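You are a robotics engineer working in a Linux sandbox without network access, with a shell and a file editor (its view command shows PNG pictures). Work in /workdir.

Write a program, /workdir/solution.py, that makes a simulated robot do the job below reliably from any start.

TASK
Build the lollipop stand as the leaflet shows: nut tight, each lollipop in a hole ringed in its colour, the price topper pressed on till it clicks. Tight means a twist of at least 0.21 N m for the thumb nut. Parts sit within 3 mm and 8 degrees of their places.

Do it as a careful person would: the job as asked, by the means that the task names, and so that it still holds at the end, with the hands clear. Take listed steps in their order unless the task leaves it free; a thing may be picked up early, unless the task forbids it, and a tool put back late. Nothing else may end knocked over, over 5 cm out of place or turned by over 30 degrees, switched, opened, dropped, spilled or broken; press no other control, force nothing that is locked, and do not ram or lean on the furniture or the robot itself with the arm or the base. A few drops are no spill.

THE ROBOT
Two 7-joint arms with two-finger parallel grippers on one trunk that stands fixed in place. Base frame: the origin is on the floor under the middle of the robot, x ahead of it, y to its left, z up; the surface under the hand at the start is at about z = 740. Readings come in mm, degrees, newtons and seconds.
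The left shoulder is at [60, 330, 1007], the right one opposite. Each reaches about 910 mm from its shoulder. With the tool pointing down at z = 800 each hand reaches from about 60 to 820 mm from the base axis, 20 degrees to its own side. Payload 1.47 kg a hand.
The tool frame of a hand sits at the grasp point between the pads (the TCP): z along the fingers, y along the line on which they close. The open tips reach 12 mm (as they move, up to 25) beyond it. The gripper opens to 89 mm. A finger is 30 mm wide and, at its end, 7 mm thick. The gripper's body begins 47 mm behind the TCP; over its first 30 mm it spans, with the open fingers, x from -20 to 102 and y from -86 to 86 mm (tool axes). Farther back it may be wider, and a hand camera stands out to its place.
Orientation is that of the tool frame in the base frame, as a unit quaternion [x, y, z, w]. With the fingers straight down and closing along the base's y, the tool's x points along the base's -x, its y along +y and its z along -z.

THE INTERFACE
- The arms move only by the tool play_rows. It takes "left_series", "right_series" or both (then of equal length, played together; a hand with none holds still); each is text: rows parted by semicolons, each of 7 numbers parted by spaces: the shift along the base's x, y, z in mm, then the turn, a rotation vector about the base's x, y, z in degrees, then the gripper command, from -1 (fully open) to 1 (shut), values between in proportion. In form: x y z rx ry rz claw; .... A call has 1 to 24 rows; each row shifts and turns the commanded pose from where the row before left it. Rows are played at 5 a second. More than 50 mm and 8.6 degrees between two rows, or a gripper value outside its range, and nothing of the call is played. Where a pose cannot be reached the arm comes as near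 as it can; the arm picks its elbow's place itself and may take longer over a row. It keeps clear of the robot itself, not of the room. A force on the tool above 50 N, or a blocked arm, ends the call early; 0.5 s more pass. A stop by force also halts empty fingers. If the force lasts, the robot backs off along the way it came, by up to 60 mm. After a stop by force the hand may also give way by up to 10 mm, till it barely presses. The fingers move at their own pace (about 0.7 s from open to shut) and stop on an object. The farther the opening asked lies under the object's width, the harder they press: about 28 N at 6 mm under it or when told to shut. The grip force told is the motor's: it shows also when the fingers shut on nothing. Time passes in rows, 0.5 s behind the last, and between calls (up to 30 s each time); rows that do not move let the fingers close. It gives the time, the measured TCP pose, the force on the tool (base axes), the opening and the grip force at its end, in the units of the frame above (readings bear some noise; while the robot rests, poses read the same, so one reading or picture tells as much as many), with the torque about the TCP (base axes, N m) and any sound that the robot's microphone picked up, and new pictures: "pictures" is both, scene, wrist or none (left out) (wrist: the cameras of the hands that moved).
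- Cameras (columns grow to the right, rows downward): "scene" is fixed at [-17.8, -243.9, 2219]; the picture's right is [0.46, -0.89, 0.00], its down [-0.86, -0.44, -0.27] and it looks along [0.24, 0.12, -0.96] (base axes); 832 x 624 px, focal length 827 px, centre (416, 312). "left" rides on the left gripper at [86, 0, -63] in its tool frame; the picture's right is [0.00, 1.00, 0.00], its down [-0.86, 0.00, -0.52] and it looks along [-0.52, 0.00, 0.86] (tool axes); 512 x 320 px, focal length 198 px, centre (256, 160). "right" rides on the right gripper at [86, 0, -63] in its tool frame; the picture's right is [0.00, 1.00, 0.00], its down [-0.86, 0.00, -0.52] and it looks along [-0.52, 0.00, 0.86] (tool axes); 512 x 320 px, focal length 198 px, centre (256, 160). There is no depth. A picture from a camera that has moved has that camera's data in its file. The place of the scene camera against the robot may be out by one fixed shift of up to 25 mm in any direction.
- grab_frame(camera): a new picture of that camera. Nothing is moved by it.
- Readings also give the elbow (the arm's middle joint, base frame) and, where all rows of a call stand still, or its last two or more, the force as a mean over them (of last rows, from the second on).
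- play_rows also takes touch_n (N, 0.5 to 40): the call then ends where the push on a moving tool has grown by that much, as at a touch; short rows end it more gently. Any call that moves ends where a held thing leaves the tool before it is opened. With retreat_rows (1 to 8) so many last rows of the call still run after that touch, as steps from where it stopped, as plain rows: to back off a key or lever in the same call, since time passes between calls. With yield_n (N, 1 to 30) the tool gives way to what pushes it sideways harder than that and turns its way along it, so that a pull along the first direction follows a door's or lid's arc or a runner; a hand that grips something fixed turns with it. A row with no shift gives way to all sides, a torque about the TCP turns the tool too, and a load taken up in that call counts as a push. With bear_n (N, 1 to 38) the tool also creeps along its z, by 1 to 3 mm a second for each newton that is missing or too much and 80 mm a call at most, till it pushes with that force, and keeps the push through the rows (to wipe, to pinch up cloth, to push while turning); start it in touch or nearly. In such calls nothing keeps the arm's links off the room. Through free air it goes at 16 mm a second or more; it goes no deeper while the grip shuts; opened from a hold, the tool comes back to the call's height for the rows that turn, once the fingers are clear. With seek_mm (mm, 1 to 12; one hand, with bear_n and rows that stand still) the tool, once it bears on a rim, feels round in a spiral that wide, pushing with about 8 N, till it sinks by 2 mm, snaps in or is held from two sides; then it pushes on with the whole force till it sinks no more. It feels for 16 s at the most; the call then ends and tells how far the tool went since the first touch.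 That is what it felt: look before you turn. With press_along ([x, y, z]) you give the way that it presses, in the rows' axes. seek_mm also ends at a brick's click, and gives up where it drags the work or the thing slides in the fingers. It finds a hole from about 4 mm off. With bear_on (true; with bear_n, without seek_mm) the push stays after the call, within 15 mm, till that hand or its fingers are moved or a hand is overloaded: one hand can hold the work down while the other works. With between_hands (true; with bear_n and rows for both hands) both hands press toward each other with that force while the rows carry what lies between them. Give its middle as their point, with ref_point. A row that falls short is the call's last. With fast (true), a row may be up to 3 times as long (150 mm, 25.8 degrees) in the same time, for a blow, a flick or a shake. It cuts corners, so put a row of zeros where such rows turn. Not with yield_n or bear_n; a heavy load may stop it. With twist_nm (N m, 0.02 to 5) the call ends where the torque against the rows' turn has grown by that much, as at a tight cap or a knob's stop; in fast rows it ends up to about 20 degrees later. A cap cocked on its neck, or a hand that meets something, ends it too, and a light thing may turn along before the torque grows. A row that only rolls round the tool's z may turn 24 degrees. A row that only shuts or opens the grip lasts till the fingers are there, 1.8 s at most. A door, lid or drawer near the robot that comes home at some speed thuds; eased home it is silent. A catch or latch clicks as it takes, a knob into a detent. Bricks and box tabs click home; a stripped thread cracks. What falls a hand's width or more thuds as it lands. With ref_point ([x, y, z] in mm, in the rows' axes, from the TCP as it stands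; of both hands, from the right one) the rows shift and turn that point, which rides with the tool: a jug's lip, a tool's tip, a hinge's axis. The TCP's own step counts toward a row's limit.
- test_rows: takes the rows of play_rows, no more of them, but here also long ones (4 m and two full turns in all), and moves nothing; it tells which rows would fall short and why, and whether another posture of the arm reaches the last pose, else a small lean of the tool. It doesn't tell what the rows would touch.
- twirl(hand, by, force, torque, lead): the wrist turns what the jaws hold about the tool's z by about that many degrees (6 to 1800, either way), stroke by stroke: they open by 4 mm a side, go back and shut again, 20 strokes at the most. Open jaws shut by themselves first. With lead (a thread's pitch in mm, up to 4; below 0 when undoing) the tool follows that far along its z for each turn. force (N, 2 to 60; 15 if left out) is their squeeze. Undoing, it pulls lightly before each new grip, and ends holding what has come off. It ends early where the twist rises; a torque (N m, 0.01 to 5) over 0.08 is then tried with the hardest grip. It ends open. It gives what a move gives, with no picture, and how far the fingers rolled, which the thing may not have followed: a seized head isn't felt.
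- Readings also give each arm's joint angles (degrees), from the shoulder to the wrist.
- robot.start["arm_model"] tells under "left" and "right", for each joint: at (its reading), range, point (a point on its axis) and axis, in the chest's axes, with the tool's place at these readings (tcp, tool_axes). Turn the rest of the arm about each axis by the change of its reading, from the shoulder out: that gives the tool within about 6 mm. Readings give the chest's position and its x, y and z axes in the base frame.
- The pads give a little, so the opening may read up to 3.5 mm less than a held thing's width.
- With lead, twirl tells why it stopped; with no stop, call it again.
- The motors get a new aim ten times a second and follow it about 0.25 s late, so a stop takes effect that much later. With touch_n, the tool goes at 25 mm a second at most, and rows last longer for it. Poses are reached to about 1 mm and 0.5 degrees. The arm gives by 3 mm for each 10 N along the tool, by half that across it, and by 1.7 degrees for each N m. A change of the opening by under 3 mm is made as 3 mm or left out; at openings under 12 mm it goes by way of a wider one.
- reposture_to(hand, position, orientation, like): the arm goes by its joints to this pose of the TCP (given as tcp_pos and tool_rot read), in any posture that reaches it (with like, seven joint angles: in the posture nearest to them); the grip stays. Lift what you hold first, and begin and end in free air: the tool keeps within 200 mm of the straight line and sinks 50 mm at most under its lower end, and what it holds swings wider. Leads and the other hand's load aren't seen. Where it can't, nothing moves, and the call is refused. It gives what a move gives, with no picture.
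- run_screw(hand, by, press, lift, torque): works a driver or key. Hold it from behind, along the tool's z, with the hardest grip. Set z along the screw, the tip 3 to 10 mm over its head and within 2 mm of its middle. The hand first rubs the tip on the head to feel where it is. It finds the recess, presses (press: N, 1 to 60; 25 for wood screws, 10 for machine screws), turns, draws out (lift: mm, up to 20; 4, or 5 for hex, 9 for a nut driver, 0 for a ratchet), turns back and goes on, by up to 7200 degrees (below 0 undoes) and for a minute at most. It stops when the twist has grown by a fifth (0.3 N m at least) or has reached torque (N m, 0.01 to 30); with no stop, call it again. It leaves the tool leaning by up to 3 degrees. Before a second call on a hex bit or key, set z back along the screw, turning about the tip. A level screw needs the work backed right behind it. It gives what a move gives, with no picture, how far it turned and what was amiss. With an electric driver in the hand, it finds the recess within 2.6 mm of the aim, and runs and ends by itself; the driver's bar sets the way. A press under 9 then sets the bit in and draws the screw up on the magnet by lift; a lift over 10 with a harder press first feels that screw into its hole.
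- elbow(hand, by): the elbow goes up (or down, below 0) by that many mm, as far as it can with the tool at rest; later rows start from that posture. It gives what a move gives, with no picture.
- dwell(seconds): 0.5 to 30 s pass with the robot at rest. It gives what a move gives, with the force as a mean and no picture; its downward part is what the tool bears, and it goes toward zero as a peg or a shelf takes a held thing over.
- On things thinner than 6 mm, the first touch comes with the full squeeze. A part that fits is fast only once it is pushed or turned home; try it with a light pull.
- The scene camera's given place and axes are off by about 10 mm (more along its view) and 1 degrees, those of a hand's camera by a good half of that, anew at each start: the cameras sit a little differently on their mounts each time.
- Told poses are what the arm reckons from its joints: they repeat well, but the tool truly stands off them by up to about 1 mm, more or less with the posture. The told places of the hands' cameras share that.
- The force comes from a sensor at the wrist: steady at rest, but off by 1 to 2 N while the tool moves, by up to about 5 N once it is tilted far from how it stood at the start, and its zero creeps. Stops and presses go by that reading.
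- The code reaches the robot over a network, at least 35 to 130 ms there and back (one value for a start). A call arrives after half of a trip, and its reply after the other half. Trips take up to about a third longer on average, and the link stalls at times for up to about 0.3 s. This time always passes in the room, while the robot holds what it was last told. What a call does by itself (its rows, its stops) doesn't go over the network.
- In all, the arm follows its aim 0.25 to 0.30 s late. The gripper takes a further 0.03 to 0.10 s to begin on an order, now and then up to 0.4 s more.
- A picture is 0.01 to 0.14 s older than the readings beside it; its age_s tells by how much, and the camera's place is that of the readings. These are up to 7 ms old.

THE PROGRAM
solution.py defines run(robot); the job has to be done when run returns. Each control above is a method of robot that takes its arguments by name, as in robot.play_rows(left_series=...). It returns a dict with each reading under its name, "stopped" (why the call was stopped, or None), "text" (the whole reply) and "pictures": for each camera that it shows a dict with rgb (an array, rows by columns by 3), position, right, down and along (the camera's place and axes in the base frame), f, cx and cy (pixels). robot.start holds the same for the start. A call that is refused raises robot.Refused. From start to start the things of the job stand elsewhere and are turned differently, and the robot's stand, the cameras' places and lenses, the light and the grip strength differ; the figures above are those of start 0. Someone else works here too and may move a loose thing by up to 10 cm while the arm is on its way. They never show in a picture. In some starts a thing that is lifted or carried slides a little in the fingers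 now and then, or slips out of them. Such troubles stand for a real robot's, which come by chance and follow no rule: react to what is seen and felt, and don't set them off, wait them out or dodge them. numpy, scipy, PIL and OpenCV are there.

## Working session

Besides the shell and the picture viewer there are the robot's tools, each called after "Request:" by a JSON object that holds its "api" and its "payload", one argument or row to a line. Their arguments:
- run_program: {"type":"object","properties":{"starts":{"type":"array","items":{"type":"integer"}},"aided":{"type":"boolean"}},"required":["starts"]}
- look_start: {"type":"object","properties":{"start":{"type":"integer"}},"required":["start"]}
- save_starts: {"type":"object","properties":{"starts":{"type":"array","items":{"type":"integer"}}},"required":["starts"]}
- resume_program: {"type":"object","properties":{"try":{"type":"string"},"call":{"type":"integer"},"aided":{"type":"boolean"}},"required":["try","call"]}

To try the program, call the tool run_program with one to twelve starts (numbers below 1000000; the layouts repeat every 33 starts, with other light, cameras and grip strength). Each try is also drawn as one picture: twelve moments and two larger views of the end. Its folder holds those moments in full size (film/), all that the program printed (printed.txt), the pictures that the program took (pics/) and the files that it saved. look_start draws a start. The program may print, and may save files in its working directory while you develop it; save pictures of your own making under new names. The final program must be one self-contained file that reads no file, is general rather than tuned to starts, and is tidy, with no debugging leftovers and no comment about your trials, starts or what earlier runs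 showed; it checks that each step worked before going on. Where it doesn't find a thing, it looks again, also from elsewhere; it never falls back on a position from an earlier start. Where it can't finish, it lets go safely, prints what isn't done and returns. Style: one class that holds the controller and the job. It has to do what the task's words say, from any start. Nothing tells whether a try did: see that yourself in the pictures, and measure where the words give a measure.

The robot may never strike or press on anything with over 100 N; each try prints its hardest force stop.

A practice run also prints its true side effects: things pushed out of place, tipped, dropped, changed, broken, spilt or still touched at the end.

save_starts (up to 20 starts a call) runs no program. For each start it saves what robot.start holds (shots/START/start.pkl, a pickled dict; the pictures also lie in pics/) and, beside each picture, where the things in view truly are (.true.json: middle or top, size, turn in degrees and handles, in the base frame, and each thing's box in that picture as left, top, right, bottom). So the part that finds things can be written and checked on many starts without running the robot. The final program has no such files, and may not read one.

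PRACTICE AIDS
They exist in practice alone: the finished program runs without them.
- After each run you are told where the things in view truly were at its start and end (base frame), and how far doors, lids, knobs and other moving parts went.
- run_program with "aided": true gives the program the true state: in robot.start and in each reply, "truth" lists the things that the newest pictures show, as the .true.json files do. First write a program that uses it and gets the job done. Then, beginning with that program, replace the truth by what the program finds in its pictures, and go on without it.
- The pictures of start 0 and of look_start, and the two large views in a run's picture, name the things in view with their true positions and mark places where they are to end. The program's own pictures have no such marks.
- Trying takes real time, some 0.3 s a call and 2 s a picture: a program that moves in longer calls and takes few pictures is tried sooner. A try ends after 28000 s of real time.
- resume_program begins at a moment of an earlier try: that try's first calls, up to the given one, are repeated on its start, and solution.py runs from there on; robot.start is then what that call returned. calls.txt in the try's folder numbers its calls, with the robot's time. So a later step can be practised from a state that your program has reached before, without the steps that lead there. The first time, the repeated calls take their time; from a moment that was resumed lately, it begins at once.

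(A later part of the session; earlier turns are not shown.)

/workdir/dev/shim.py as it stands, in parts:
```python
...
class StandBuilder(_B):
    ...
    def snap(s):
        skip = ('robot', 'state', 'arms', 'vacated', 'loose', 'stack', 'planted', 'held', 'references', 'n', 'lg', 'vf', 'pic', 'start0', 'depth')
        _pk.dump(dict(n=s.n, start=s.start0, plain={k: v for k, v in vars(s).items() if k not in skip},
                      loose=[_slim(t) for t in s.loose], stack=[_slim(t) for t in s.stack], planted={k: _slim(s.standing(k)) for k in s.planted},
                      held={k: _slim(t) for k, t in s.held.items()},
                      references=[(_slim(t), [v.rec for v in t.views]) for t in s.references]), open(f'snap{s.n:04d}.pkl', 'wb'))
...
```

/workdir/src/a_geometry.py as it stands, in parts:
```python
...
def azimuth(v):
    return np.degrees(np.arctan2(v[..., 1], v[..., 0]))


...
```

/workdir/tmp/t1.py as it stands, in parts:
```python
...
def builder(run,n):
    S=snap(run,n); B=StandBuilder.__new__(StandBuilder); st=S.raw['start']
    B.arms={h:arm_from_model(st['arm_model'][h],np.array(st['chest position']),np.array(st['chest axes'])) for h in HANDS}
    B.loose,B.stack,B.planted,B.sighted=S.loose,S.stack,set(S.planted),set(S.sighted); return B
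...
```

```bash
cd /workdir && cat src/e_planning.py
```

```text
# ---------------------------------------------------------------- planning

HOVER = 75.0
# How far over a part's base the finger tips keep: clear of a tier's plate, and of the collar once the nut is down.
TIP_HEIGHTS = {"spacer": 2, "large tier": 20, "small tier": 20, "collar": 2, "nut": 5}
SIGN_WIDTH = 4.5
STANDING_LEANS = (0, -10, -20)


def compose(pose, local):
    return pose[0] + pose[1] @ local[0], pose[1] @ local[1]


def inverse(pose):
    return -pose[0] @ pose[1], pose[1].T


def pose_of(thing):
    return thing.place, thing.rot


def put(thing, pose):
    return altered(thing, place=pose[0], rot=pose[1])


def raised(pose, height):
    return pose[0] + height * UP, pose[1]


def backed(pose, distance):
    return pose[0] - distance * pose[1][:, 2], pose[1]


def clearance(pose, gap, solid):
    """How far the gripper keeps from a solid, up to 30 mm."""
    local = (solid[:, :3] - pose[0]) @ pose[1]
    near = np.all((local > vec(-95, -120, -295)) & (local < vec(150, 120, 65)), 1)
    low, high = gripper_boxes(gap).transpose(1, 0, 2)
    outside = np.maximum(np.maximum(low - local[near, None], local[near, None] - high), 0)
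    return np.min(norm(outside) - solid[near, 3:], initial=30.0)


def arm_clearance(arm, joints, solid):
    """How far the forearm and the wrist keep from a solid, for each row of joint angles."""
    place, rot, points, axes = forward(arm, np.radians(joints))
    tall = solid[solid[:, 2] > TABLE + 90]
    if not len(tall):
        return np.full(len(joints), np.inf)
    elbow, wrist, wrist_axis = points[:, 3], points[:, 5], axes[:, 5]
    bones = [np.linspace(elbow, wrist + side * wrist_axis, 12) for side in (-45, 0, 45)]
    bones.append(np.linspace(wrist, place - 200 * rot[:, :, 2], 4))
    away, nearest = cKDTree(tall[:, :3]).query(np.concatenate(bones))
    return (away - tall[nearest, 3]).min(0) - 52


def gripper_corners(gap):
    return np.concatenate([box_corners(low, high) for low, high in gripper_boxes(gap)])


def gripper_solid(pose, gap):
    points = [np.stack(np.meshgrid(*(np.linspace(a, b, int((b - a) / 12) + 2) for a, b in zip(low, high))), -1).reshape(-1, 3)
              for low, high in gripper_boxes(gap)]
    return placed(beads(np.concatenate(points)), *pose)


def above(pose, gaps, floor):
    """The pose, raised as far as it takes to keep the gripper over a floor at these openings."""
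    lowest = pose[0][2] + min((gripper_corners(gap) @ pose[1][2]).min() for gap in gaps)
    return raised(pose, max(floor - lowest, 0.0))


def tightness(room, wanted=8.0, least=1.5):
    """The cost of having only so much room."""
    return np.where(room < least, np.inf, 6 * (np.maximum(wanted - room, 0) / wanted) ** 2)


def reach_costs(arm, poses, solid, lift=0.0):
    """What it costs an arm to take each of some poses, and to stand that much higher."""
    places, rots = (np.array(part) for part in zip(*poses))
    joints, costs = postures(arm, places, rots)
    able = np.flatnonzero(np.isfinite(costs))
    if len(able):
        costs[able] += tightness(arm_clearance(arm, joints[able], solid), 30, 5)
        if lift:
            costs[able] = np.maximum(costs[able], postures(arm, places[able] + lift * UP, rots[able])[1])
    return costs


def descent_room(pose, opening, width, solid):
    """The least room that the gripper has as it comes straight down to a pose and closes."""
    solid = solid[norm(solid[:, :2] - pose[0][:2]) < 300]
    room = min(clearance(pose, gap, solid) for gap in (opening, (opening + width) / 2, width))
    for height in (8, 18, 30, 50, 75, 110, 150):
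        if room > 0 and pose[0][2] + height < solid[:, 2].max(initial=0) + 60:
            room = min(room, clearance(raised(pose, height), opening, solid))
    return room


def shying(pose, grasp, thing, others):
    """A grasp's pose, stepped aside so that the closing fingers nudge a thing away from its neighbours, which roll off if struck."""
    body, across, play = solid_of([thing]), unit(pose[1][:, 1] * vec(1, 1, 0)), (grasp.opening - grasp.width) / 2
    near, solid = [solid_of([t]) for t in others if distance(t, thing) < 35], solid_of(others)

    def cost(step):
        nudge = (pose[0] - thing.place) @ pose[1][:, 1] + step
        if step and (abs(nudge) > play - 3 or descent_room((pose[0] + step * across, pose[1]), grasp.opening, grasp.width, solid) < 1):
            return np.inf
        gaps = [(norm(body[:, None, :3] + nudge * across - other[:, :3]) - body[:, 3:] - other[:, 3]).min() for other in near]
        return np.exp(-np.array(gaps) / 3).sum() + 0.03 * abs(step)
    return pose[0] + min((0, play / 3, -play / 3), key=cost) * across, pose[1]


def make_grasp(pose, opening, width, cost, **more):
    return SimpleNamespace(pose=pose, opening=opening, width=width, cost=cost, **more)


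def upright_grip(kind, place, yaw, lean):
    """The tool's pose round an upright part whose origin is at a place."""
    rot = tool_axes(yaw, lean)
    floor = place[2] + TIP_HEIGHTS[kind]
    pad = vec(max(lean / 3, -8) if lean <= 0 else 1, 0, 24)
    return above((vec(place[0], place[1], floor - 20) - rot @ pad, rot), [30], floor)


def upright_grasps(thing, leans):
    width = 32.0 if thing.kind in ("large tier", "small tier", "collar") else 29.7
    return [make_grasp(upright_grip(thing.kind, thing.place, yaw, lean), opening, width, cost + 0.5 * rank, yaw=yaw, lean=lean)
            for rank, lean in enumerate(leans) for yaw in range(0, 360, 10) for opening, cost in ((50, 0), (40, 1.5))
            if not tipped(thing)]


def crosswise_poses(thing, along, depth, gaps):
    """Tool poses, each with a cost, that close across a lying thing's axis at a point along it."""
    way = thing.rot[:, 2]
    for yaw in azimuth(way) + vec(0, 180):
        for lean in (0, 12, -12, 24, -24, 36, -36):
            for roll in (0, 8, -8, 16, -16):
                rot = turn(roll * way) @ tool_axes(yaw, lean)
                pose = above((thing.place + along * way - (25 - depth) * rot[:, 2], rot), gaps, TABLE + 1.5)
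                yield pose, (np.degrees(np.arcsin(way @ rot[:, 2])) / 22) ** 2 + (lean / 30) ** 2 + (roll / 10) ** 2


def stick_grasps(thing):
    """Grasps across a lollipop's stick; none if it leans so steeply that its head is in the fingers' way."""
    if thing.rot[2, 2] < -0.7:
        return []
    grasps, own = [], placed(thing.solid[:4], *pose_of(thing))
    stick = thing.place + np.arange(25, STICK)[:, None] * thing.rot[:, 2]
    for along, dear in ((43, 0.0), (53, 0.6), (63, 1.5)):
        for opening, depth, narrow in ((26, 14, 0.0), (16, 9, 2.0)):
            for pose, cost in crosswise_poses(thing, along, depth, (opening, 4)):
                local = (stick - pose[0]) @ pose[1]
                bite = np.sum((np.abs(local[:, 0]) < 14) & (local[:, 2] < tip_reach(4) - 3.5))
                if bite >= 10 and np.abs(local[int(along) - 25, 1]) < opening / 2 - 4.5 and clearance(pose, 4, own) > 0.5:
                    grasps.append(make_grasp(pose, opening, 4.0, cost + dear + narrow + (28 - bite) / 8))
    return grasps


def head_grasps(thing):
    grasps = []
    for yaw in azimuth(thing.rot[:, 2]) + np.array([0, 15, -15, 30, -30])[:, None] + vec(0, 180):
        for side in yaw:
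            for lean in (0, 15, -15, 30, -30, 45, -45):
                for roll in (0, 15, -15, 28, -28):
                    rot = tool_axes(side, lean) @ turn(roll * EX)
                    pose = above((thing.place - 15 * rot[:, 2], rot), (38, 25), TABLE + 1.5)
                    x, y, z = (thing.place - pose[0]) @ rot
                    if z < 21 and abs(x) < 9 and abs(y) < 3:
                        grasps.append(make_grasp(pose, 38, 2 * HEAD, 2 + (lean / 30) ** 2 + (roll / 15) ** 2))
    return grasps


def socket_grasps(thing):
    sign = placed(thing.solid[thing.solid[:, 2] > 40], *pose_of(thing))
    return [make_grasp(pose, opening, 25.0, cost + narrow) for opening, narrow in ((44, 0.0), (35, 1.5))
            for pose, cost in crosswise_poses(thing, 7, 11, (opening, 25))
            if ((thing.place + 7 * thing.rot[:, 2] - pose[0]) @ pose[1])[2] < 21 and clearance(pose, 25, sign) > 4]


def stem_grasps(thing):
    ends = placed(thing.solid[thing.solid[:, 3] < 4], *pose_of(thing))
    return [make_grasp(pose, 22, 8.0, cost + 3) for along in (29, 33) for depth in (6, 3)
            for pose, cost in crosswise_poses(thing, along, depth, (22, 8))
            if ((thing.place + along * thing.rot[:, 2] - pose[0]) @ pose[1])[2] < 23
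            and min(clearance(pose, gap, ends) for gap in (22, 8)) > 1]


def sign_grasps(thing):
    """Grasps from above on the sign of a topper that stands."""
    return [make_grasp(compose(pose_of(thing), taking), 30, SIGN_WIDTH, 0.0, lean=lean)
            for lean in STANDING_LEANS for taking in taking_poses(thing.kind, None, lean)]


def rim_grasps(thing):
    """Grasps across a part that lies on its rim; the more they lean, the nearer to upright they can set it."""
    radius, height = SLEEVES[thing.kind]
    return [make_grasp(pose, 2 * radius + 14, 2 * radius, 4 * pose[1][2, 2] ** 4)
            for pose, _ in crosswise_poses(thing, height / 2, 8, (2 * radius + 14, 2 * radius)) if abs(pose[1][2, 1]) < 0.01]


def lengthwise_grasps(thing):
    """Grasps that need no room beside a lying thing: they close along its head or socket, one finger over its stem."""
    way, level = thing.rot[:, 2], heading(azimuth(thing.rot[:, 2]))
    if thing.kind == "topper":
        middle, width, opening, least, slopes, skews = 7, 14.0, 26, -7, [np.degrees(np.arcsin(way[2]))], [0]
    else:
        middle, width, opening, least, slopes, skews = 0, 2 * HEAD, 33, -3.8, (20, 14, 7, 0), (0, 15, -15, 35, -35)
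    centre, grasps = thing.place + middle * way, []
    stem = placed(thing.solid[thing.solid[:, 3] > 0][1:], *pose_of(thing))
    for slope, skew, side, lean in product(slopes, skews, (90, -90), (0, 12, -12, 24, -24)):
        rot = turn(slope * np.cross(level, UP)) @ tool_axes(azimuth(way) + side + skew, lean)
        for aside in (0, 7, -7):
            for bite in np.arange(4, least, -1.0):
                pose = centre - rot @ vec(aside, 0, tip_reach(width) - bite), rot
                if above(pose, [opening], TABLE + 1.5)[0][2] == pose[0][2] and clearance(pose, width, stem) > 0.4:
                    grasps.append(make_grasp(pose, opening, width, 5 + (4 - bite) / 2 + abs(lean) / 20 + abs(aside) / 10))
                    break
    return grasps


def all_grasps(thing):
    """Every way of taking a thing that serves to move it."""
    if thing.kind in COLOURS:
        return stick_grasps(thing) + head_grasps(thing) + lengthwise_grasps(thing)
    if thing.kind == "topper":
        return sign_grasps(thing) if on_socket(thing) else socket_grasps(thing) + stem_grasps(thing) + lengthwise_grasps(thing)
    return rim_grasps(thing) if tipped(thing) else upright_grasps(thing, (0, -12, 15, -24, 30, -35, 42))


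def best_grasp(arms, grasps, solid, sequel=lambda hand, grasp: (0.0, None), limit=np.inf):
    """The cheapest grasp that a hand can reach and has room for, or None.

    The sequel gives the cost of what follows a grasp, and the plan for it."""
    if not grasps:
        return None
    options = [(cost + grasp.cost, hand, grasp) for hand, arm in arms.items()
               for cost, grasp in zip(reach_costs(arm, [g.pose for g in grasps], solid, HOVER), grasps)]
    best = None
    for cost, hand, grasp in sorted(options, key=lambda option: option[0]):
        if cost >= limit:
            break
        later, plan = sequel(hand, grasp)
        if cost + later < limit:
            cost += later + tightness(descent_room(grasp.pose, grasp.opening, grasp.width, solid))
            if cost < limit:
                best, limit = altered(grasp, hand=hand, cost=float(cost), plan=plan), cost
    return best


def delivery_costs(arm, poses, gap, solid, lift):
    """What it costs an arm to bring a thing down to each of some tool poses and to open there."""
    costs = reach_costs(arm, poses, solid, lift)
    for k in np.flatnonzero(np.isfinite(costs)):
        costs[k] += tightness(min(clearance(raised(poses[k], height), gap, solid) for height in (0, 25)))
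    return costs


def blindness(poses, targets, solid):
    """The cost of how nearly the view from each tool pose's camera to its target is blocked."""
    eyes = np.array([place + rot @ CAMERA for place, rot in poses])
    rays = targets + np.arange(30, 150, 5.0)[:, None, None] * unit(eyes - targets)
    away, nearest = cKDTree(solid[:, :3]).query(rays)
    return tightness((away - solid[nearest, 3]).min(0), 18, 9)


def axial_grip(kind, lean):
    """A lollipop's or the topper's pose in the hand that sets it upright with this lean of the tool."""
    rot = turn(lean * EY)
    if kind == "topper":
        return 10 * UP + SIGN * rot[:, 2], rot @ turn(180 * EY)
    return 15 * UP, rot


def taking_poses(kind, giving, lean):
    """The poses in which the second hand may take a thing from the first; all in the thing's frame."""
    if kind == "topper":
        turns = [np.eye(3), turn(180 * UP)]
    else:
        turns = [frame(UP, giving[1][:, 2])]
    return [compose((0 * UP, rot), inverse(axial_grip(kind, lean))) for rot in turns]


def passing_room(giving, opening, taking):
    """The room between two grippers that hold one thing, as the second comes on and the first opens."""
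    first = gripper_solid(giving, opening)
    return min(clearance(backed(taking, distance), 45, first) for distance in (0, 30))


def meeting(arms, giver, held, taking, solid, edge):
    """The giving hand's pose at which both arms meet easily: low over a free part of the table, and far from its edge."""
    taker, taking = OTHER[giver], compose(pose_of(held), taking)
    pair = frame(UP + taking[1][:, 2], UP - taking[1][:, 2])
    options = [(vec(x, y, z), skew) for x in edge + vec(70, 130, 190, 250, 310) for y in range(-250, 301, 50)
               for z in (860, 910, 970, 1040) for skew in (0, 25, -25)]
    rots = {skew: frame(-UP, heading(skew - 90 * SIDE[giver])) @ pair.T for skew in (0, 25, -25)}
    poses = [(middle - rots[skew] @ held.place, rots[skew]) for middle, skew in options]
    costs = np.array([(z - 860) / 90 + ((edge + 310 - x) / 80) ** 2 + (y / 300) ** 2 + abs(skew) / 40
                      for (x, y, z), skew in options])
    costs += reach_costs(arms[giver], poses, solid) + reach_costs(arms[taker], [compose(p, taking) for p in poses], solid)
    tree, best, limit = cKDTree(solid[:, :3]), None, np.inf
    for k in np.argsort(costs):
        if costs[k] >= limit:
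            break
        carried = solid_of([put(held, compose(poses[k], pose_of(held)))])[:, :3]
        tools = [backed(tool, way) for tool in (poses[k], compose(poses[k], taking)) for way in (0, 30, 60)]
        room = min(tree.query(carried)[0].min() - 20, *(clearance(tool, 45, solid) for tool in tools),
                   *(tool[0][2] + (gripper_corners(45) @ tool[1][2]).min() - TABLE for tool in tools),
                   *(tree.query(backed(tool, WRIST)[0])[0] - 125 for tool in tools))
        under = solid[norm(solid[:, :2] - options[k][0][:2]) < 70, 2].max(initial=TABLE) - TABLE
        cost = costs[k] + tightness(room, 30, 12) + min(under / 25, 3)
        if cost < limit:
            best, limit = poses[k], cost
    return best


def at_rest(thing):
    """A thing as it lies once it is let go on the bare table."""
    way = thing.rot[:, 2]
    if thing.kind in LYING and not on_socket(thing):
        return put(thing, (vec(*thing.place[:2], TABLE + HEAD), swing(way, directions(azimuth(way), RESTING)[0]) @ thing.rot))
    return make_thing(thing.kind, vec(*solid_of([thing])[:, :2].mean(0), TABLE), swing(way, UP) @ thing.rot)


def setting_down(held, tool, gap):
    """The tool's height and axes at which what it holds comes nearest to rest on the table.

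    A part comes to stand, and so does the topper if it is held by its sign."""
    if held.kind in LYING and held.width != SIGN_WIDTH:
        rots = [tool_axes(0, lean) for lean in sorted(range(-69, 46, 3), key=abs)] + [tool[1]]
    else:
        rots = [min((tool_axes(0, lean) for lean in range(-58, 43)), key=lambda rot: -abs(rot[2] @ held.rot[:, 2]))]
    load, options = solid_of([held]), []
    for rank, rot in enumerate(rots):
        heights = load[:, :3] @ rot[2]
        lowest = min((heights - load[:, 3]).min(), (gripper_corners(min(gap, held.width)) @ rot[2]).min() - 0.5)
        options.append((heights.mean() - lowest + 0.1 * rank, TABLE - lowest, rot))
    return min(options, key=lambda option: option[0])[1:]


def free_spot(arms, hand, users, held, tool, gap, solid, axis, region):
    """The tool's pose that lays a held thing on a free spot of a region, away from the stand's axis and in the users' easy reach."""
    height, rot = setting_down(held, tool, gap)
    body = placed(solid_of([held]), 0 * UP, rot)
    middle = (body[:, :3].min(0) + body[:, :3].max(0)) / 2 * vec(1, 1, 0)
    size = norm(body[:, :2] - middle[:2]).max()
    spots = grid_points(region[0] + vec(min(size, 70), 0), region[1], 20, height).reshape(-1, 3)
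    costs = tightness(cKDTree(solid[:, :2]).query(spots[:, :2])[0] - size, 60, 10) + norm(spots - tool[0]) / 400
    costs += tightness(norm(spots[:, :2] - axis[:2]) - size - RIM, 110, 30)
    for user in users:
        far = norm(spots[:, :2] - arms[user].points[0, :2])
        costs += (np.maximum(far - 560, 0) / 70) ** 2 + (np.maximum(330 - far, 0) / 60) ** 2 + 30 * (far > 690)
    best, limit = None, np.inf
    for k in np.argsort(costs)[:200]:
        if costs[k] < limit:
            poses = [(spots[k] - spin @ middle, spin @ rot) for spin in turn(np.arange(0, 360, 20.0)[:, None] * UP)]
            retaking = [(vec(*spots[k, :2], TABLE + 26), tool_axes(yaw)) for yaw in (0, 180)]
            total = costs[k] + delivery_costs(arms[hand], poses, gap, solid, HOVER)
            total += sum(min(reach_costs(arms[user], retaking, solid).min(), 20) for user in users)
            if total.min() < limit:
                best, limit = poses[total.argmin()], total.min()
    return best


def stand_pushes(axis, thing, loose, edge):
    """The ways to slide the stand clear of a thing: each a pose of the open fingers just off the large tier's rim, and a shift."""
    shifts = heading(np.arange(0, 360, 10.0))[:, None] * np.arange(60, 261, 20)[:, None]
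    ways = np.linspace(axis, axis + shifts, 20)[..., :2]
    costs = norm(shifts) / 80 + (norm(ways[-1] - vec(490, 60)) / 150) ** 4 + tightness(ways[-1, ..., 0] - edge - RIM, 60, 20)
    for other in loose:
        away = cKDTree(solid_of([other])[:, :2]).query(ways)[0] - RIM
        wanted, least, passing = (130, 60, -45) if other is thing else (80, 15, 10)
        costs += tightness(away[-1], wanted, least)
        costs[away.min(0) < np.minimum(away[0] - 0.5, passing)] = np.inf
    pushes = []
    for shift, cost in zip(shifts[np.arange(len(shifts)), costs.argmin(1)], costs.min(1)):
        for lean in (-42, -52, 25, 35):
            rot = tool_axes(azimuth(shift) + 180 * (lean < 0), lean)
            corner = rot @ vec(-15 * np.sign(lean), 0, tip_reach(50))
            pushes.append(make_grasp((axis - (RIM + 8) * unit(shift) + 47 * UP - corner, rot), 50, 50, cost, shift=shift))
    return pushes


def viewpoints(arm, target, distance, count, solid, roofs):
    """Tool poses, in the order to take them, from which the hand's camera looks at a target from several sides.

    If the target has things over it, the camera looks in under them."""
    options = [(yaw, lean) for lean in ((0, 15, 30) if roofs else (0, -15, -30)) for yaw in range(0, 360, 10)]
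    poses = []
    for yaw, lean in options:
        rot = tool_axes(yaw, lean)
        aside = 25 * (-1) ** (yaw // 10)
        poses.append((target - rot @ (CAMERA + aside * EY + distance * vec(-0.52, 0, 0.86)), rot))
    yaws, leans = np.array(options).T
    costs = 3 * reach_costs(arm, poses, solid) + np.abs(leans) / 10
    if roofs:
        costs += 2 * blindness(poses, target, solid_of(roofs))
    for k in np.flatnonzero(np.isfinite(costs)):
        costs[k] += tightness(clearance(poses[k], FULL_GAP, solid), 25, 12)
    chosen = []
    while len(chosen) < count and np.isfinite(costs.min()):
        chosen.append(costs.argmin())
        apart_by = yaws - yaws[chosen[-1]]
        costs += 5 * np.exp(-(wrap(apart_by) / 45) ** 2) + 1.5 * np.exp(-(wrap(apart_by, 90) / 12) ** 2)
        costs[chosen[-1]] = np.inf
    return sorted((poses[k] for k in chosen), key=lambda pose: postures(arm, *pose)[0][0, 6])
```

```bash
cd /workdir && cat src/m_motion.py src/n_seeing.py
```

```text
# ------------------------------------------------------------- the builder

# The parts in the leaflet's order, each with its seat's height over the table and the tool's leans that clear the post.
COLUMN = (("spacer", 16, (35, 39)), ("large tier", 38, (30, 34)), ("spacer", 80, (27, 31)),
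          ("small tier", 102, (0, -12, 12)), ("collar", 140, (0, -10, 10)), ("nut", 149, (0,)))
TAPER = (110, 137)
PITCH, TIGHT = 1.25, 0.3
PATIENCE = 7
# How far a held lollipop's head may be off its known place: as taken, and once its tip has felt the tier.
HEAD_SLACK, FELT_SLACK = vec(1.2, 0.3, 3.5, 0.02, 0.02, 0.02), vec(2, 0.3, 0.3, 0.02, 0.02, 0.02)
GAUGES = ("foot", "large tier", "small tier")
# Passes over the table: x, the cameras' yaw, and the left hand's y at each stop; the right hand keeps 600 from it.
SURVEYS = (((470, 235, (100, 290, 480)), (570, 120, (560, 370, 180))),
           ((340, 130, (520, 340, 160)), (450, 200, (60, 240, 420))),
           ((380, 180, (110, 330, 550)), (600, 170, (460, 290, 120))))


class Setback(Exception):
    """A step has failed in a way that a fresh look may mend."""


# Pictures that give a fit or a plan nothing to work with count as a setback too.
TROUBLES = (Setback, ValueError, IndexError, cv2.error)


class StandBuilder:
    """The controller of both arms, and the job."""

    def __init__(self, robot):
        self.robot = robot
        self.state = dict(robot.start)
        chest, chest_axes = np.array(self.state["chest position"]), np.array(self.state["chest axes"])
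        self.arms = {h: arm_from_model(robot.start["arm_model"][h], chest, chest_axes) for h in HANDS}
        self.aim = {h: self.pose(h) for h in HANDS}
        self.gap = dict.fromkeys(HANDS, FULL_GAP)
        self.held = dict.fromkeys(HANDS)
        self.mounts = {h: np.zeros(6) for h in HANDS}
        self.balance = {}
        self.references = []
        self.edge = self.sides = None
        self.loose = []
        self.stack = []
        self.planted = set()
        self.vacated = []
        self.sighted = set()
        self.sounds = ""
        self.tight = False
        self.reviewed = False

    # ------------------------------------------------------------ controller

    def pose(self, hand):
        return np.array(self.state[f"{hand}_tcp_pos"]), Rotation.from_quat(self.state[f"{hand}_tool_rot"]).as_matrix()

    def opening(self, hand):
        return self.state[f"{hand}_finger_gap"]

    def joints(self, hand):
        return np.array(self.state[f"{hand}_joint angles"])

    def call(self, control, **options):
        try:
            reply = getattr(self.robot, control)(**options)
        except self.robot.Refused as refusal:
            raise Setback(f"{control} was refused ({refusal})") from refusal
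        self.state.update(reply)
        self.sounds += "".join(line for line in reply["text"].split("\n") if line.startswith("heard"))
        return reply

    def steps(self, hand, path, step, sweep):
        """Cuts a path of poses into steps of at most step mm and sweep degrees; gives the pose after each."""
        poses = [self.aim[hand]]
        for place, rot in path:
            start, start_rot = poses[-1]
            spin = rotvec(rot @ start_rot.T)
            count = max(1, int(np.ceil(max(norm(place - start) / step, norm(spin) / sweep))))
            poses += [(start + s * (place - start), turn(s * spin) @ start_rot) for s in np.arange(1, count + 1) / count]
        return poses[1:]

    def rows(self, hand, poses):
        claw = 1 - 2 * self.gap[hand] / FULL_GAP
        rows = [np.r_[b[0] - a[0], rotvec(b[1] @ a[1].T), claw] for a, b in zip([self.aim[hand], *poses], poses)]
        return "; ".join(" ".join(f"{value:.4f}" for value in row) for row in rows)

    def play(self, paths, step=48.0, sweep=8.4, rest=0, look=False, **options):
        """Plays a path of poses for each hand named. Gives why it was stopped, if it was."""
        series = {h: self.steps(h, path, step, sweep) for h, path in paths.items()}
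        length = max(len(poses) for poses in series.values()) + max(rest, look)
        for first in range(0, length, 24):
            part = {h: (poses + poses[-1:] * length)[first:min(first + 24, length)] for h, poses in series.items()}
            texts = {f"{h}_series": self.rows(h, poses) for h, poses in part.items()}
            pictures = "wrist" if look and first + 24 >= length else "none"
            stopped = self.call("play_rows", pictures=pictures, **texts, **options)["stopped"]
            for hand, poses in part.items():
                self.aim[hand] = self.commanded(hand, poses, stopped, options)
            if stopped or any(norm(self.aim[h][0] - poses[-1][0]) > 1 for h, poses in part.items()):
                break
        return stopped

    def commanded(self, hand, poses, stopped, options):
        """The pose that the next rows will start from."""
        place, rot = self.pose(hand)
        if "bear_n" in options or stopped and "on the row's line" not in stopped:
            return place, rot
        if stopped:
            start, way = self.aim[hand][0], unit(poses[-1][0] - self.aim[hand][0])
            return start + way * ((place - start) @ way), min(poses, key=lambda pose: norm(pose[0] - place))[1]
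        return (place, rot) if "out of reach" in self.state["text"] or not self.stands_at(hand, poses[-1]) else poses[-1]

    def stands_at(self, hand, pose):
        place, rot = self.pose(hand)
        return norm(place - pose[0]) < 6 and norm(rotvec(rot @ pose[1].T)) < 4

    def move(self, hand, pose=None, **options):
        """Moves a hand in a straight line."""
        return self.play({hand: [pose or self.aim[hand]]}, **options)

    def shift(self, hand, by, **options):
        return self.move(hand, (self.aim[hand][0] + by, self.aim[hand][1]), **options)

    def grip(self, hand, gap, **options):
        """Drives the fingers to an opening, and waits for them."""
        self.gap[hand] = float(np.clip(gap, 0, FULL_GAP))
        self.move(hand, **options)

    def settle(self, hand, pose, point=0 * UP):
        """Moves a hand to a pose, and corrects it till a point of the tool truly stands plumb with its place."""
        self.move(hand, pose, step=12, rest=1)
        for _ in range(2):
            error = (compose(pose, (point, np.eye(3)))[0] - compose(self.pose(hand), (point, np.eye(3)))[0]) * vec(1, 1, 0)
            if norm(error) < 0.7:
                break
            self.shift(hand, 0.65 * error, rest=1)

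    def route(self, hand, pose, height=0.0, insets=(0, 0), bulge=0.0):
        """A path to a pose that turns the wrist the way round which its joints allow.

        It keeps to a height but for a share of its length at each end, and bulges toward the robot."""
        (start, start_rot), (place, rot) = self.aim[hand], pose
        arm = self.arms[hand]
        between = forward(arm, np.radians(np.linspace(self.joints(hand), postures(arm, place, rot)[0][0], 12)))[1]
        yaws = np.unwrap([split_rotation(r)[1] for r in [start_rot, *between, rot]], period=360)
        first, last = np.r_[split_rotation(start_rot)[0], yaws[0]], np.r_[split_rotation(rot)[0], yaws[-1]]
        count = int(np.ceil(max((norm(place - start) + 2 * bulge) / 45, norm(last - first) / 8, 1 + 3 * any(insets))))
        path = []
        for s in np.linspace(0, 1, count + 1):
            point, angles = start + s * (place - start) - bulge * np.sin(np.pi * s) * EX, first + s * (last - first)
            point[2] += max(height - point[2], 0) * min([1] + [way / inset for way, inset in zip((s, 1 - s), insets) if inset])
            path.append((point, turn(angles[:3]) @ tool_axes(angles[3])))
        return path[int(path[0][0][2] < start[2] + 0.5):] + [pose] * int(path[-1][0][2] > place[2] + 0.5)

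    def room_at(self, hand, poses, solid, tree):
        """The room that a hand and its load have at each of some poses."""
        gaps = {self.gap[hand], self.opening(hand)} if self.held[hand] is None else {self.opening(hand)}
        room = np.array([min(clearance(pose, gap, solid) for gap in gaps) for pose in poses])
        if self.held[hand] is not None:
            load = solid_of([self.held[hand]])
            load = load[::len(load) // 150 + 1]
            for k, pose in enumerate(poses):
                body = placed(load, *pose)
                away, nearest = tree.query(body[:, :3])
                room[k] = min(room[k], (np.minimum(away - solid[nearest, 3], body[:, 2] - TABLE) - body[:, 3]).min())
        return room

    def in_reach(self, hand, path):
        """Asks the robot whether an arm can follow a path from where it stands."""
        poses = self.steps(hand, path, 48, 8.4)
        poses = [poses[k] for k in np.unique(np.linspace(0, len(poses) - 1, 24).round().astype(int))]
        return "fall short" not in self.call("test_rows", **{f"{hand}_series": self.rows(hand, poses)})["text"]

    def free_way(self, hand, pose, onward=()):
        """The lowest path to a pose that is free and in reach, or None. The arm must have room for onward poses too.

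        Where an end lies tight, the path is to widen its berth as it leaves that end. A narrow path is cut into short steps."""
        arm, now, other = self.arms[hand], self.joints(hand), OTHER[hand]
        solid = np.r_[self.solid(), gripper_solid(self.pose(other), self.opening(other)),
                      solid_of([self.carried(other)] if self.held[other] is not None else [])]
        tree, ends = cKDTree(solid[:, :3]), np.array([self.aim[hand][0], pose[0]])
        berths = np.minimum(self.room_at(hand, [self.aim[hand], pose], solid, tree), arm_clearance(arm, [now], solid)) - 1
        ways = [()] + [(height, insets, bulge) for bulge in (0, 110) for height in range(880, 1200, 55) if height > ends[:, 2].min()
                       for insets in ((0.3, 0.3), (0, 0), (0, 0.6), (0.6, 0))]
        best, limit = None, np.inf
        for rank, way in enumerate(ways):
            if 0.05 * rank >= limit:
                break
            path = self.route(hand, pose, *way)
            poses = self.steps(hand, path, 24, 9)
            places, rots = (np.array(part) for part in zip(*poses))
            room = self.room_at(hand, poses, solid, tree)
            arm_room = arm_clearance(arm, tracked(arm, now, self.steps(hand, [*path, *onward], 24, 9)), solid)
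            room = np.minimum(room, [*arm_room[:len(poses) - 1], arm_room[len(poses) - 1:].min()])
            wanted = np.minimum((berths + norm(places[:, None] - ends) / 4).min(1), 18)
            cost = 0.05 * rank + 0.3 * np.isinf(postures(arm, places, rots)[1]).sum() + 0.5 * norm(np.maximum(wanted - room, 0))
            if cost < limit and room.min() > min(*berths, 3) and self.in_reach(hand, path):
                best, limit = path if (wanted - room).max() < 3 else self.steps(hand, path, 16, 5), cost
        return best

    def travel(self, hand, pose, *onward, **options):
        """Takes a hand to a pose through free air; where its arm cannot get there from here, by way of its parking place."""
        for detour in (self.swivel(hand) > 90 and self.held[hand] is None, True):
            if detour:
                self.park(hand)
            self.raise_elbow(hand)
            path = self.free_way(hand, pose, onward)
            if path is not None:
                stopped = self.play({hand: path}, **options)
                for each in HANDS:
                    self.check_load(each)
                if stopped:
                    raise self.mishap(hand, pose, f"the {hand} hand met something on its way")
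                if self.stands_at(hand, pose):
                    return
        raise self.mishap(hand, pose, f"the {hand} hand finds no way to where it is needed")

    def swivel(self, hand):
        return abs(self.joints(hand)[2])

    def raise_elbow(self, hand):
        """Brings up an elbow that has sunk to the side."""
        if 30 < self.swivel(hand) <= 90:
            self.call("elbow", hand=hand, by=300)

    def mishap(self, hand, pose, what):
        """A setback at a pose, which later plans are to shun."""
        self.arms[hand].mishaps.append(pose)
        return Setback(what)

    def park(self, hand):
        """Takes a hand out of the other's way, and straightens its arm's posture."""
        pose = vec(310, 560 * SIDE[hand], 1040), tool_axes(180 + 35 * SIDE[hand])
        if norm(self.aim[hand][0] - pose[0]) > 10:
            self.raise_elbow(hand)
            path = self.free_way(hand, pose)
            if path is not None:
                self.play({hand: path})
            if not self.stands_at(hand, pose):
                inward = (self.arms[hand].points[0] - self.aim[hand][0]) * vec(1, 1, 0)
                self.shift(hand, max(1120 - self.aim[hand][0][2], 0) * UP + unit(inward) * max(norm(inward) - 480, 0))
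        self.raise_elbow(hand)
        if self.swivel(hand) > 45 or not self.stands_at(hand, pose):
            self.repose(hand, pose)
        self.check_load(hand)

    def repose(self, hand, pose):
        """Takes an arm by its joints, from high in the air, to a pose with the elbow up."""
        if self.pose(hand)[0][2] < 1030:
            raise Setback(f"the {hand} hand is stuck low over the table")
        try:
            self.call("reposture_to", hand=hand, position=pose[0].tolist(), like=postures(self.arms[hand], *pose)[0][0].tolist(),
                      orientation=Rotation.from_matrix(pose[1]).as_quat().tolist())
        except Setback:
            if not self.stands_at(hand, pose):
                raise
        self.aim[hand] = self.pose(hand)

    # ---------------------------------------------------------------- seeing

    def view(self, hand):
        """A hand camera's newest picture."""
        if hand not in (self.state["pictures"] or {}):
            self.move(hand, look=True)
        view = make_view(self.state["pictures"][hand], hand, self.pose(hand), self.opening(hand), self.mounts[hand])
        if hand in self.balance:
            find_tones(view, self.balance[hand])
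        return view

    def view_past_load(self, hand):
        return behind(self.view(hand), [self.carried(hand)] if self.held[hand] is not None else [])

    def built(self):
        return self.stack + [self.standing(hole) for hole in self.planted]

    def solid(self, without=None):
        return solid_of([t for t in self.loose + self.built() if t is not without])

    def carried(self, hand):
        """What a hand holds, where it is now."""
        return put(self.held[hand], compose(self.pose(hand), pose_of(self.held[hand])))

    def gauges(self):
        """The topmost two of the parts that show well where the stand is."""
        return [t for t in self.stack if t.kind in GAUGES][-2:]

    def follow(self, fits):
        """Moves the stand to where fits of its gauges show it. Each tier has play on the post, and so a turn of its own."""
        for gauge, seen in zip(self.gauges(), fits):
            if credibility(seen) > 0.5:
                spin = wrap(azimuth(seen.rot[:, 0]) - azimuth(gauge.rot[:, 0]), 90) * (gauge.kind in RINGS)
                for part in [gauge, self.stack[0]] if gauge.kind == "large tier" and abs(spin) > 8 else [gauge]:
                    part.rot = turn(spin * UP) @ part.rot
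                for part in self.stack:
                    part.place = vec(*seen.place[:2], part.place[2])

    def find_stand(self, views, region):
        """Finds the stand again by its widest part, wherever in a region it has got to. Gives how far that is."""
        widest = self.stack[2 * (len(self.stack) > 2)]
        was = widest.place
        places = [(was, 0)] + candidates(views, widest.kind, region, 2, was[2])
        seen = max((examine(views, widest.kind, place, yaw, level=was[2]) for place, yaw in places), key=lambda t: t.support)
        if credibility(seen) < 0.5:
            raise Setback("the stand is not to be seen")
        self.follow([examine(views, t.kind, vec(*seen.place[:2], t.place[2]), 0, level=t.place[2]) for t in self.gauges()])
        return norm(widest.place - was)

    def scan(self, passes):
        """Pictures of the table from above, taken with both hands."""
        views, solid = [], self.solid()
        self.gap = dict.fromkeys(HANDS, FULL_GAP)
        for x, yaw, stops in passes:
            for y in stops:
                height = 1010 + 50 * (len(self.stack) > len(COLUMN) + 1)
                poses = {h: (vec(x, y - 300 + 300 * SIDE[h], height), tool_axes(yaw, -31)) for h in HANDS}
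                if min(clearance(pose, FULL_GAP, solid) for pose in poses.values()) > 25:
                    self.play({h: self.route(h, poses[h], height) for h in HANDS}, look=True)
                    views += [self.view(h) for h in HANDS]
        return views

    def calibrate(self, views):
        """Learns each camera's colour cast and mounting, and where the table's edges are, from the first pictures of it."""
        for hand in HANDS:
            self.balance[hand] = table_colour([v for v in views if v.hand == hand])
        for view in views:
            find_tones(view, self.balance[view.hand])
        marks = [altered(t, views=views) for t in detect(views, ("foot", "large tier", "block"), WHOLE_TABLE, rough=True)]
        fit(marks, (14, 8, 5, 3, 2), self.mounts)
        self.references = detect(views, [k for k in SEARCH if k not in COLOURS], WHOLE_TABLE)
        self.references = [t for t in self.references if t.kind not in ("leaflet", "topper", "peg block")]
        fit(self.references, (3, 2), self.mounts)
        self.edge, self.sides = near_edge(views), side_edges(views)

    def missing(self):
        known = [t.kind for t in self.loose + self.built()]
        return [kind for kind, count in COUNTS.items() if known.count(kind) < count]

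    def count_planted(self, views):
        """Notes in which holes some views show a lollipop."""
        for hole in [*self.planted, *(hole for colour in COLOURS for hole in self.holes(colour))]:
            stands = shows(self.standing(hole), views)
            if stands:
                self.planted.add(hole)
            elif stands is False:
                self.planted.discard(hole)

    def survey(self):
        """Finds everything on the table; while something is missing, looks again from elsewhere."""
        views = []
        for passes in SURVEYS:
            views = views[-12:] + self.scan(passes)
            if not self.balance:
                self.calibrate(views)
            if not self.stack:
                self.stack = detect(views, ["foot"], WHOLE_TABLE)
            elif self.find_stand(views, WHOLE_TABLE) > 4:
                self.sighted.clear()
            if len(self.stack) > len(COLUMN):
                self.count_planted(views)
            known = self.loose if passes is not SURVEYS[0] else []
            found = detect(views, [k for k in SEARCH if k != "foot"], WHOLE_TABLE, self.built() + known)
            found = [drooping(t, self.edge) for t in found]
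            self.loose = known + found
            for thing in self.loose + self.stack:
                thing.views = []
            for thing in filter(vague, found):
                hand = "left" if thing.place[1] > 0 else "right"
                self.look_closer(hand, thing)
                self.park(hand)
            if not self.missing():
                return
        if len(self.stack) > 2 and set(self.missing()) & set(COLOURS):
            self.search_stand(views)

    def look_round(self, hand, target, distance, count, roofs=()):
        """Pictures of a place from several sides."""
        self.park(OTHER[hand])
        self.gap[hand] = FULL_GAP
        views = []
        for pose in viewpoints(self.arms[hand], target, distance, count, self.solid(), roofs):
            self.travel(hand, pose, look=True)
            views.append(self.view(hand))
        return views

    def roofs(self, place):
        """The stand's tiers that reach over a place."""
        return [t for t in self.stack if t.kind in RINGS and t.place[2] > place[2]
                and norm(t.place[:2] - place[:2]) < norm(t.solid[:, :2]).max() + HEAD]

    def find_near(self, views, kinds, place):
        """Adds what views show round a place to the loose things: on the table, and on the tiers up to the place's height."""
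        tiers, found = [t for t in self.stack if t.kind in RINGS], []
        for k, level in enumerate([TABLE] + [t.place[2] + 16 for t in tiers if t.place[2] < place[2]]):
            found += detect([behind(view, tiers[k:]) for view in views], kinds, (place[:2] - 150, place[:2] + 150),
                            self.loose + self.built() + found, level=level)
            found = [altered(drooping(t, self.edge), views=[]) for t in found if t.stick > 0.12]
        self.loose += found
        return found

    def search_stand(self, views):
        """Looks for lollipops that have rolled under the stand's rim, or have fallen on its tiers."""
        axis = self.stack[0].place
        for hand in HANDS:
            for angle in vec(30, 90, 150) * SIDE[hand]:
                target = axis + 82 * heading(angle) + HEAD * UP
                views = views + self.look_round(hand, target, 230, 2, self.roofs(target))
        self.park(hand)
        self.find_near(views, COLOURS, axis + POST_TOP * UP)

    def look_closer(self, hand, thing):
        """Finds a loose thing afresh from nearby, within the distance that it may have been moved; else gives None."""
        views = self.look_round(hand, thing.place, 230, 3, self.roofs(thing.place))
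        self.loose = [t for t in self.loose if t is not thing]
        found = self.find_near(views, [thing.kind], vec(*thing.place[:2], thing.place[2] if thing.kind in COLOURS else TABLE))
        return min(found, key=lambda t: norm(t.place - thing.place), default=None)

    def sight_stand(self, hand):
        """Measures with one hand's camera just where the stand is and how it is turned."""
        for _ in range(3):
            if hand in self.sighted:
                return
            axis = self.stack[0].place
            views = self.look_round(hand, axis + 90 * UP, 215 + 40 * bool(self.planted), 4)
            if self.find_stand(views, (axis[:2] - 150, axis[:2] + 150)) < 15:
                marks = [altered(t, views=views) for t in self.gauges()]
                fit(self.references + marks, (5, 3, 2, 1.5), self.mounts)
                if credibility(marks[-1]) < 0.8:
                    raise Setback("the stand is not to be seen")
                self.references = self.references[:9] + marks
                self.follow(marks)
                if marks[-1].kind == "foot":
                    self.stack[0].rot = turn(post_yaw(views, self.stack[0].place) * UP)
                self.sighted.add(hand)
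        if hand not in self.sighted:
            raise Setback("the stand does not stay where it is")
```

```bash
cd /workdir && cat tmp/t48.py; cat lg; ls runs/053_start211 | grep snap | tr '\n' ' '; grep -n "@250\|@2[3-6][0-9]" runs/053_start211/log.txt | cut -c1-160 | head -20
```

```text
exec(open('/workdir/tmp/t1.py').read())
for run,n,k in (('055_start211',828,'green'),('053_start211',570,'red'),('056_start211',1335,'yellow'),('047_start75',9999,'green')):
    B=builder(run,n); ax=B.stack[0].place; edge=snap(run,n).edge
    t=min([t for t in B.loose if t.kind==k],key=lambda t:norm(t.place-ax)); others=solid_of(B.loose)
    def sequel(hand, push):
        poses = [(push.pose[0] + share * push.shift, push.pose[1]) for share in np.linspace(0, 1, 12)]
        room = min(clearance(pose, push.opening, others) for pose in poses)
        return reach_costs(B.arms[hand], poses[-1:], others, HOVER)[0] + tightness(room), None
    g=best_grasp(B.arms,stand_pushes(ax,t,B.loose,edge),B.solid(),sequel,30)
    print(run,ax,t.place,distance(t,B.stack[2]),g and (g.hand,g.cost,g.shift,split_rotation(g.pose[1]),clearance(g.pose,50,B.solid())))
    if g is None: continue
    touch=(g.pose[0]+12*unit(g.shift),g.pose[1]); print('  at touch',clearance(touch,50,B.solid(B.stack[2])))
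    for p in B.stack: p.place=p.place+g.shift
    g=best_grasp(B.arms,all_grasps(t),B.solid(t)); print('  ',g and (g.hand,g.cost,g.width))
#!/bin/bash
# lg RUN FROM TO [grep]: log lines between two call numbers
awk -v a=$2 -v b=$3 '{ if ($1 ~ /^[0-9]+$/) n=$1+0 } n>=a && n<=b' /workdir/runs/$1*/log.txt | sed -E 's/ J\[[^]]*\] e[0-9]+//g; s/ M\[[^]]*\]//g; s/press_along=\[0, 0, -1\]//; s/stopped in row.*TOUCH/T/; s/ +/ /g; s/mounts .*//' | grep -E "${4:-.}" | cut -c1-${W:-190}
snap0000.pkl snap0007.pkl snap0043.pkl snap0062.pkl snap0083.pkl snap0108.pkl snap0127.pkl snap0167.pkl snap0200.pkl snap0250.pkl snap0326.pkl snap0385.pkl snap0440.pkl snap0444.pkl snap0505.pkl snap0507.pkl snap0568.pkl snap0570.pkl snap0627.pkl snap0629.pkl snap0692.pkl snap0694.pkl snap0749.pkl snap0751.pkl snap0811.pkl snap0814.pkl 324: [ 0.   0.  -1. ]] @236
335: [ 0.   0.  -1. ]] @242
345:# plant red @250
346:## pick red[ 321.3 -512.7  752.5] az5 el-7 s0.72 grasp(right [ 363.8 -509.   766.5] lean[0. 0. 0.] yaw-175 o16 w4.0 c3.3) @250
358:## hand_over right -10 pose([  2.6   0.  -14.8] lean[  0. 170.   0.] yaw-180) @261
```

```bash
cd /workdir && cat tmp/t1.py; python - <<'E'
exec(open('/workdir/tmp/t1.py').read())
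for n in (250,440,570):
    B=builder('053_start211',n)
    print(n,B.stack[0].place,len(B.stack),B.planted, snap('053_start211',n).edge)
    for t in B.loose: print('  ',t.kind,t.place,azimuth(t.rot[:,2]).round())
E
W=150 ./lg 053_start211 250 600 '#|!!'
```

```text
exec(open('/workdir/dev/lab.py').read())
exec(''.join(open(f).read() for f in sorted(glob.glob('/workdir/src/[m-z]_*.py'))))
def builder(run,n):
    S=snap(run,n); B=StandBuilder.__new__(StandBuilder); st=S.raw['start']
    B.arms={h:arm_from_model(st['arm_model'][h],np.array(st['chest position']),np.array(st['chest axes'])) for h in HANDS}
    B.loose,B.stack,B.planted,B.sighted=S.loose,S.stack,set(S.planted),set(S.sighted); return B
def sviews(run,n):
    R=[r for r in recs(run) if n<r['n']<=n+6]; return [rview(run,r['n'],r['hand']) for r in R]
import json
def plain_view(f):
    p=json.load(open(f.replace('.png','.json'))); p['rgb']=cv2.imread(f)[...,::-1]; hand=f[:-4].split('_')[-1]
    C=np.array([p['right'],p['down'],p['along']]).T; L=np.array([[0,1,0],[-.857,0,-.515],[-.515,0,.857]]).T
    R=Rotation.from_matrix(C@L.T).as_matrix()
    return make_view(p,hand,(np.array(p['position'])-R@CAMERA,R),88.8,np.zeros(6))
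def plain_builder(run):
    B=StandBuilder.__new__(StandBuilder); B.balance={}; B.mounts={h:np.zeros(6) for h in HANDS}
    V=[plain_view(f) for f in sorted(glob.glob(run_dir(run)+'/pics/0*_[lr]*.png'))[2:14]]; B.calibrate(V); return B
def plain_views(B,run,ns):
    V=[plain_view(f) for n in ns for f in sorted(glob.glob(run_dir(run)+'/pics/%03d_[lr]*.png'%n))]
    for v in V: mount_view(v,B.mounts[v.hand]); find_tones(v,B.balance[v.hand])
    return V
250 [592.92 -76.61 740.  ] 7 {(2, 4), (2, 0)} 275.0
   block [ 504.94 -433.53  740.  ] -74.0
   leaflet [729.72 -67.47 740.  ] -87.0
   peg block [ 530.02 -278.92  740.  ] 75.0
   topper [ 454.35 -173.06  750.81] -60.0
   red [ 589.04 -538.29  752.5 ] 42.0
   red [ 321.28 -512.69  752.5 ] 5.0
   green [ 431.41 -310.75  752.5 ] -30.0
   green [ 579.88 -221.64  752.5 ] 158.0
   green [ 424.41 -211.28  752.5 ] 92.0
   green [ 324.39 -358.8   752.5 ] -167.0
   yellow [317.12 -99.25 752.49] 8.0
   yellow [ 675.91 -560.08  752.5 ] 152.0
   yellow [ 638.36 -308.97  752.5 ] 72.0
   yellow [ 576.25 -492.24  752.5 ] -161.0
440 [592.29 -75.7  740.  ] 7 {(2, 4), (2, 0)} 275.0
   block [ 505.01 -433.53  740.  ] -129.0
   leaflet [729.65 -67.55 740.  ] -80.0
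   peg block [ 530.04 -278.79  740.  ] -61.0
   topper [ 454.15 -173.    750.82] -60.0
   green [ 324.5  -358.92  752.5 ] -167.0
   green [ 431.5  -310.87  752.5 ] -30.0
   green [ 579.67 -221.02  752.5 ] 158.0
   green [ 424.47 -210.96  752.49] 92.0
   yellow [316.84 -99.16 752.5 ] 8.0
   yellow [ 676.27 -559.28  752.5 ] 153.0
   yellow [ 638.2 -308.5  752.5] 72.0
   yellow [ 576.21 -492.43  752.5 ] -161.0
570 [593.28 -76.44 740.  ] 7 {(2, 4), (2, 0)} 275.0
   block [ 504.99 -433.76  740.  ] -32.0
   leaflet [729.78 -67.44 740.  ] -96.0
   peg block [ 529.87 -278.8   740.  ] 13.0
   topper [ 454.36 -172.97  751.09] -61.0
   green [ 431.44 -311.04  752.5 ] -30.0
   green [ 324.3  -358.95  752.5 ] -167.0
   green [ 579.86 -221.4   752.5 ] 158.0
   green [ 424.43 -211.37  752.5 ] 92.0
   yellow [ 676.39 -560.43  752.5 ] 152.0
   yellow [316.62 -98.91 752.5 ] 8.0
   yellow [ 638.69 -309.33  752.5 ] 72.0
   yellow [ 576.27 -492.37  752.5 ] -161.0
   red [690.15 -56.24 752.49] -77.0
# plant red @250
## pick red[ 321.3 -512.7 752.5] az5 el-7 s0.72 grasp(right [ 363.8 -509. 766.5] lean[0. 0. 0.] yaw-175 o16 w4.0 c3.3) @250
## hand_over right -10 pose([ 2.6 0. -14.8] lean[ 0. 170. 0.] yaw-180) @261
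!! SETBACK the left hand finds no way to where it is needed
# free_hands @317
## lay_down left @318
# survey @326
# plant red @385
## relocate red[ 589. -538.2 752.5] az42 el-7 s0.72 (left,right) @385
### pick red[ 589. -538.2 752.5] az42 el-7 s0.72 grasp(right [ 586.6 -545.3 770.4] lean[28.4 -9.5 0. ] yaw72 o38 w25.0 c3.0) @385
### lay_down right (left,right) @393
## sight_stand right @399
## pick red[376.4 -20.8 752.5] az90 el-7 s0.72 grasp(left [376.4 21.8 766.5] lean[0. 0. 0.] yaw90 o26 w4.0 c0.3) @414
## hand_over left 0 pose([ 0. 0. -15.] lean[0. 0. 0.] yaw-0) @426
!! SETBACK the red has slipped out of the right hand
# free_hands @440
# survey @444
# plant red @505
## relocate red[690.2 -56. 752.5] az-77 el-7 s0.78 (left,right) @505
!! SETBACK no hand can take the red
# free_hands @505
# survey @507
# plant red @568
## relocate red[690.2 -56.2 752.5] az-77 el-7 s0.76 (left,right) @568
!! SETBACK no hand can take the red
# free_hands @568
# survey @570
```

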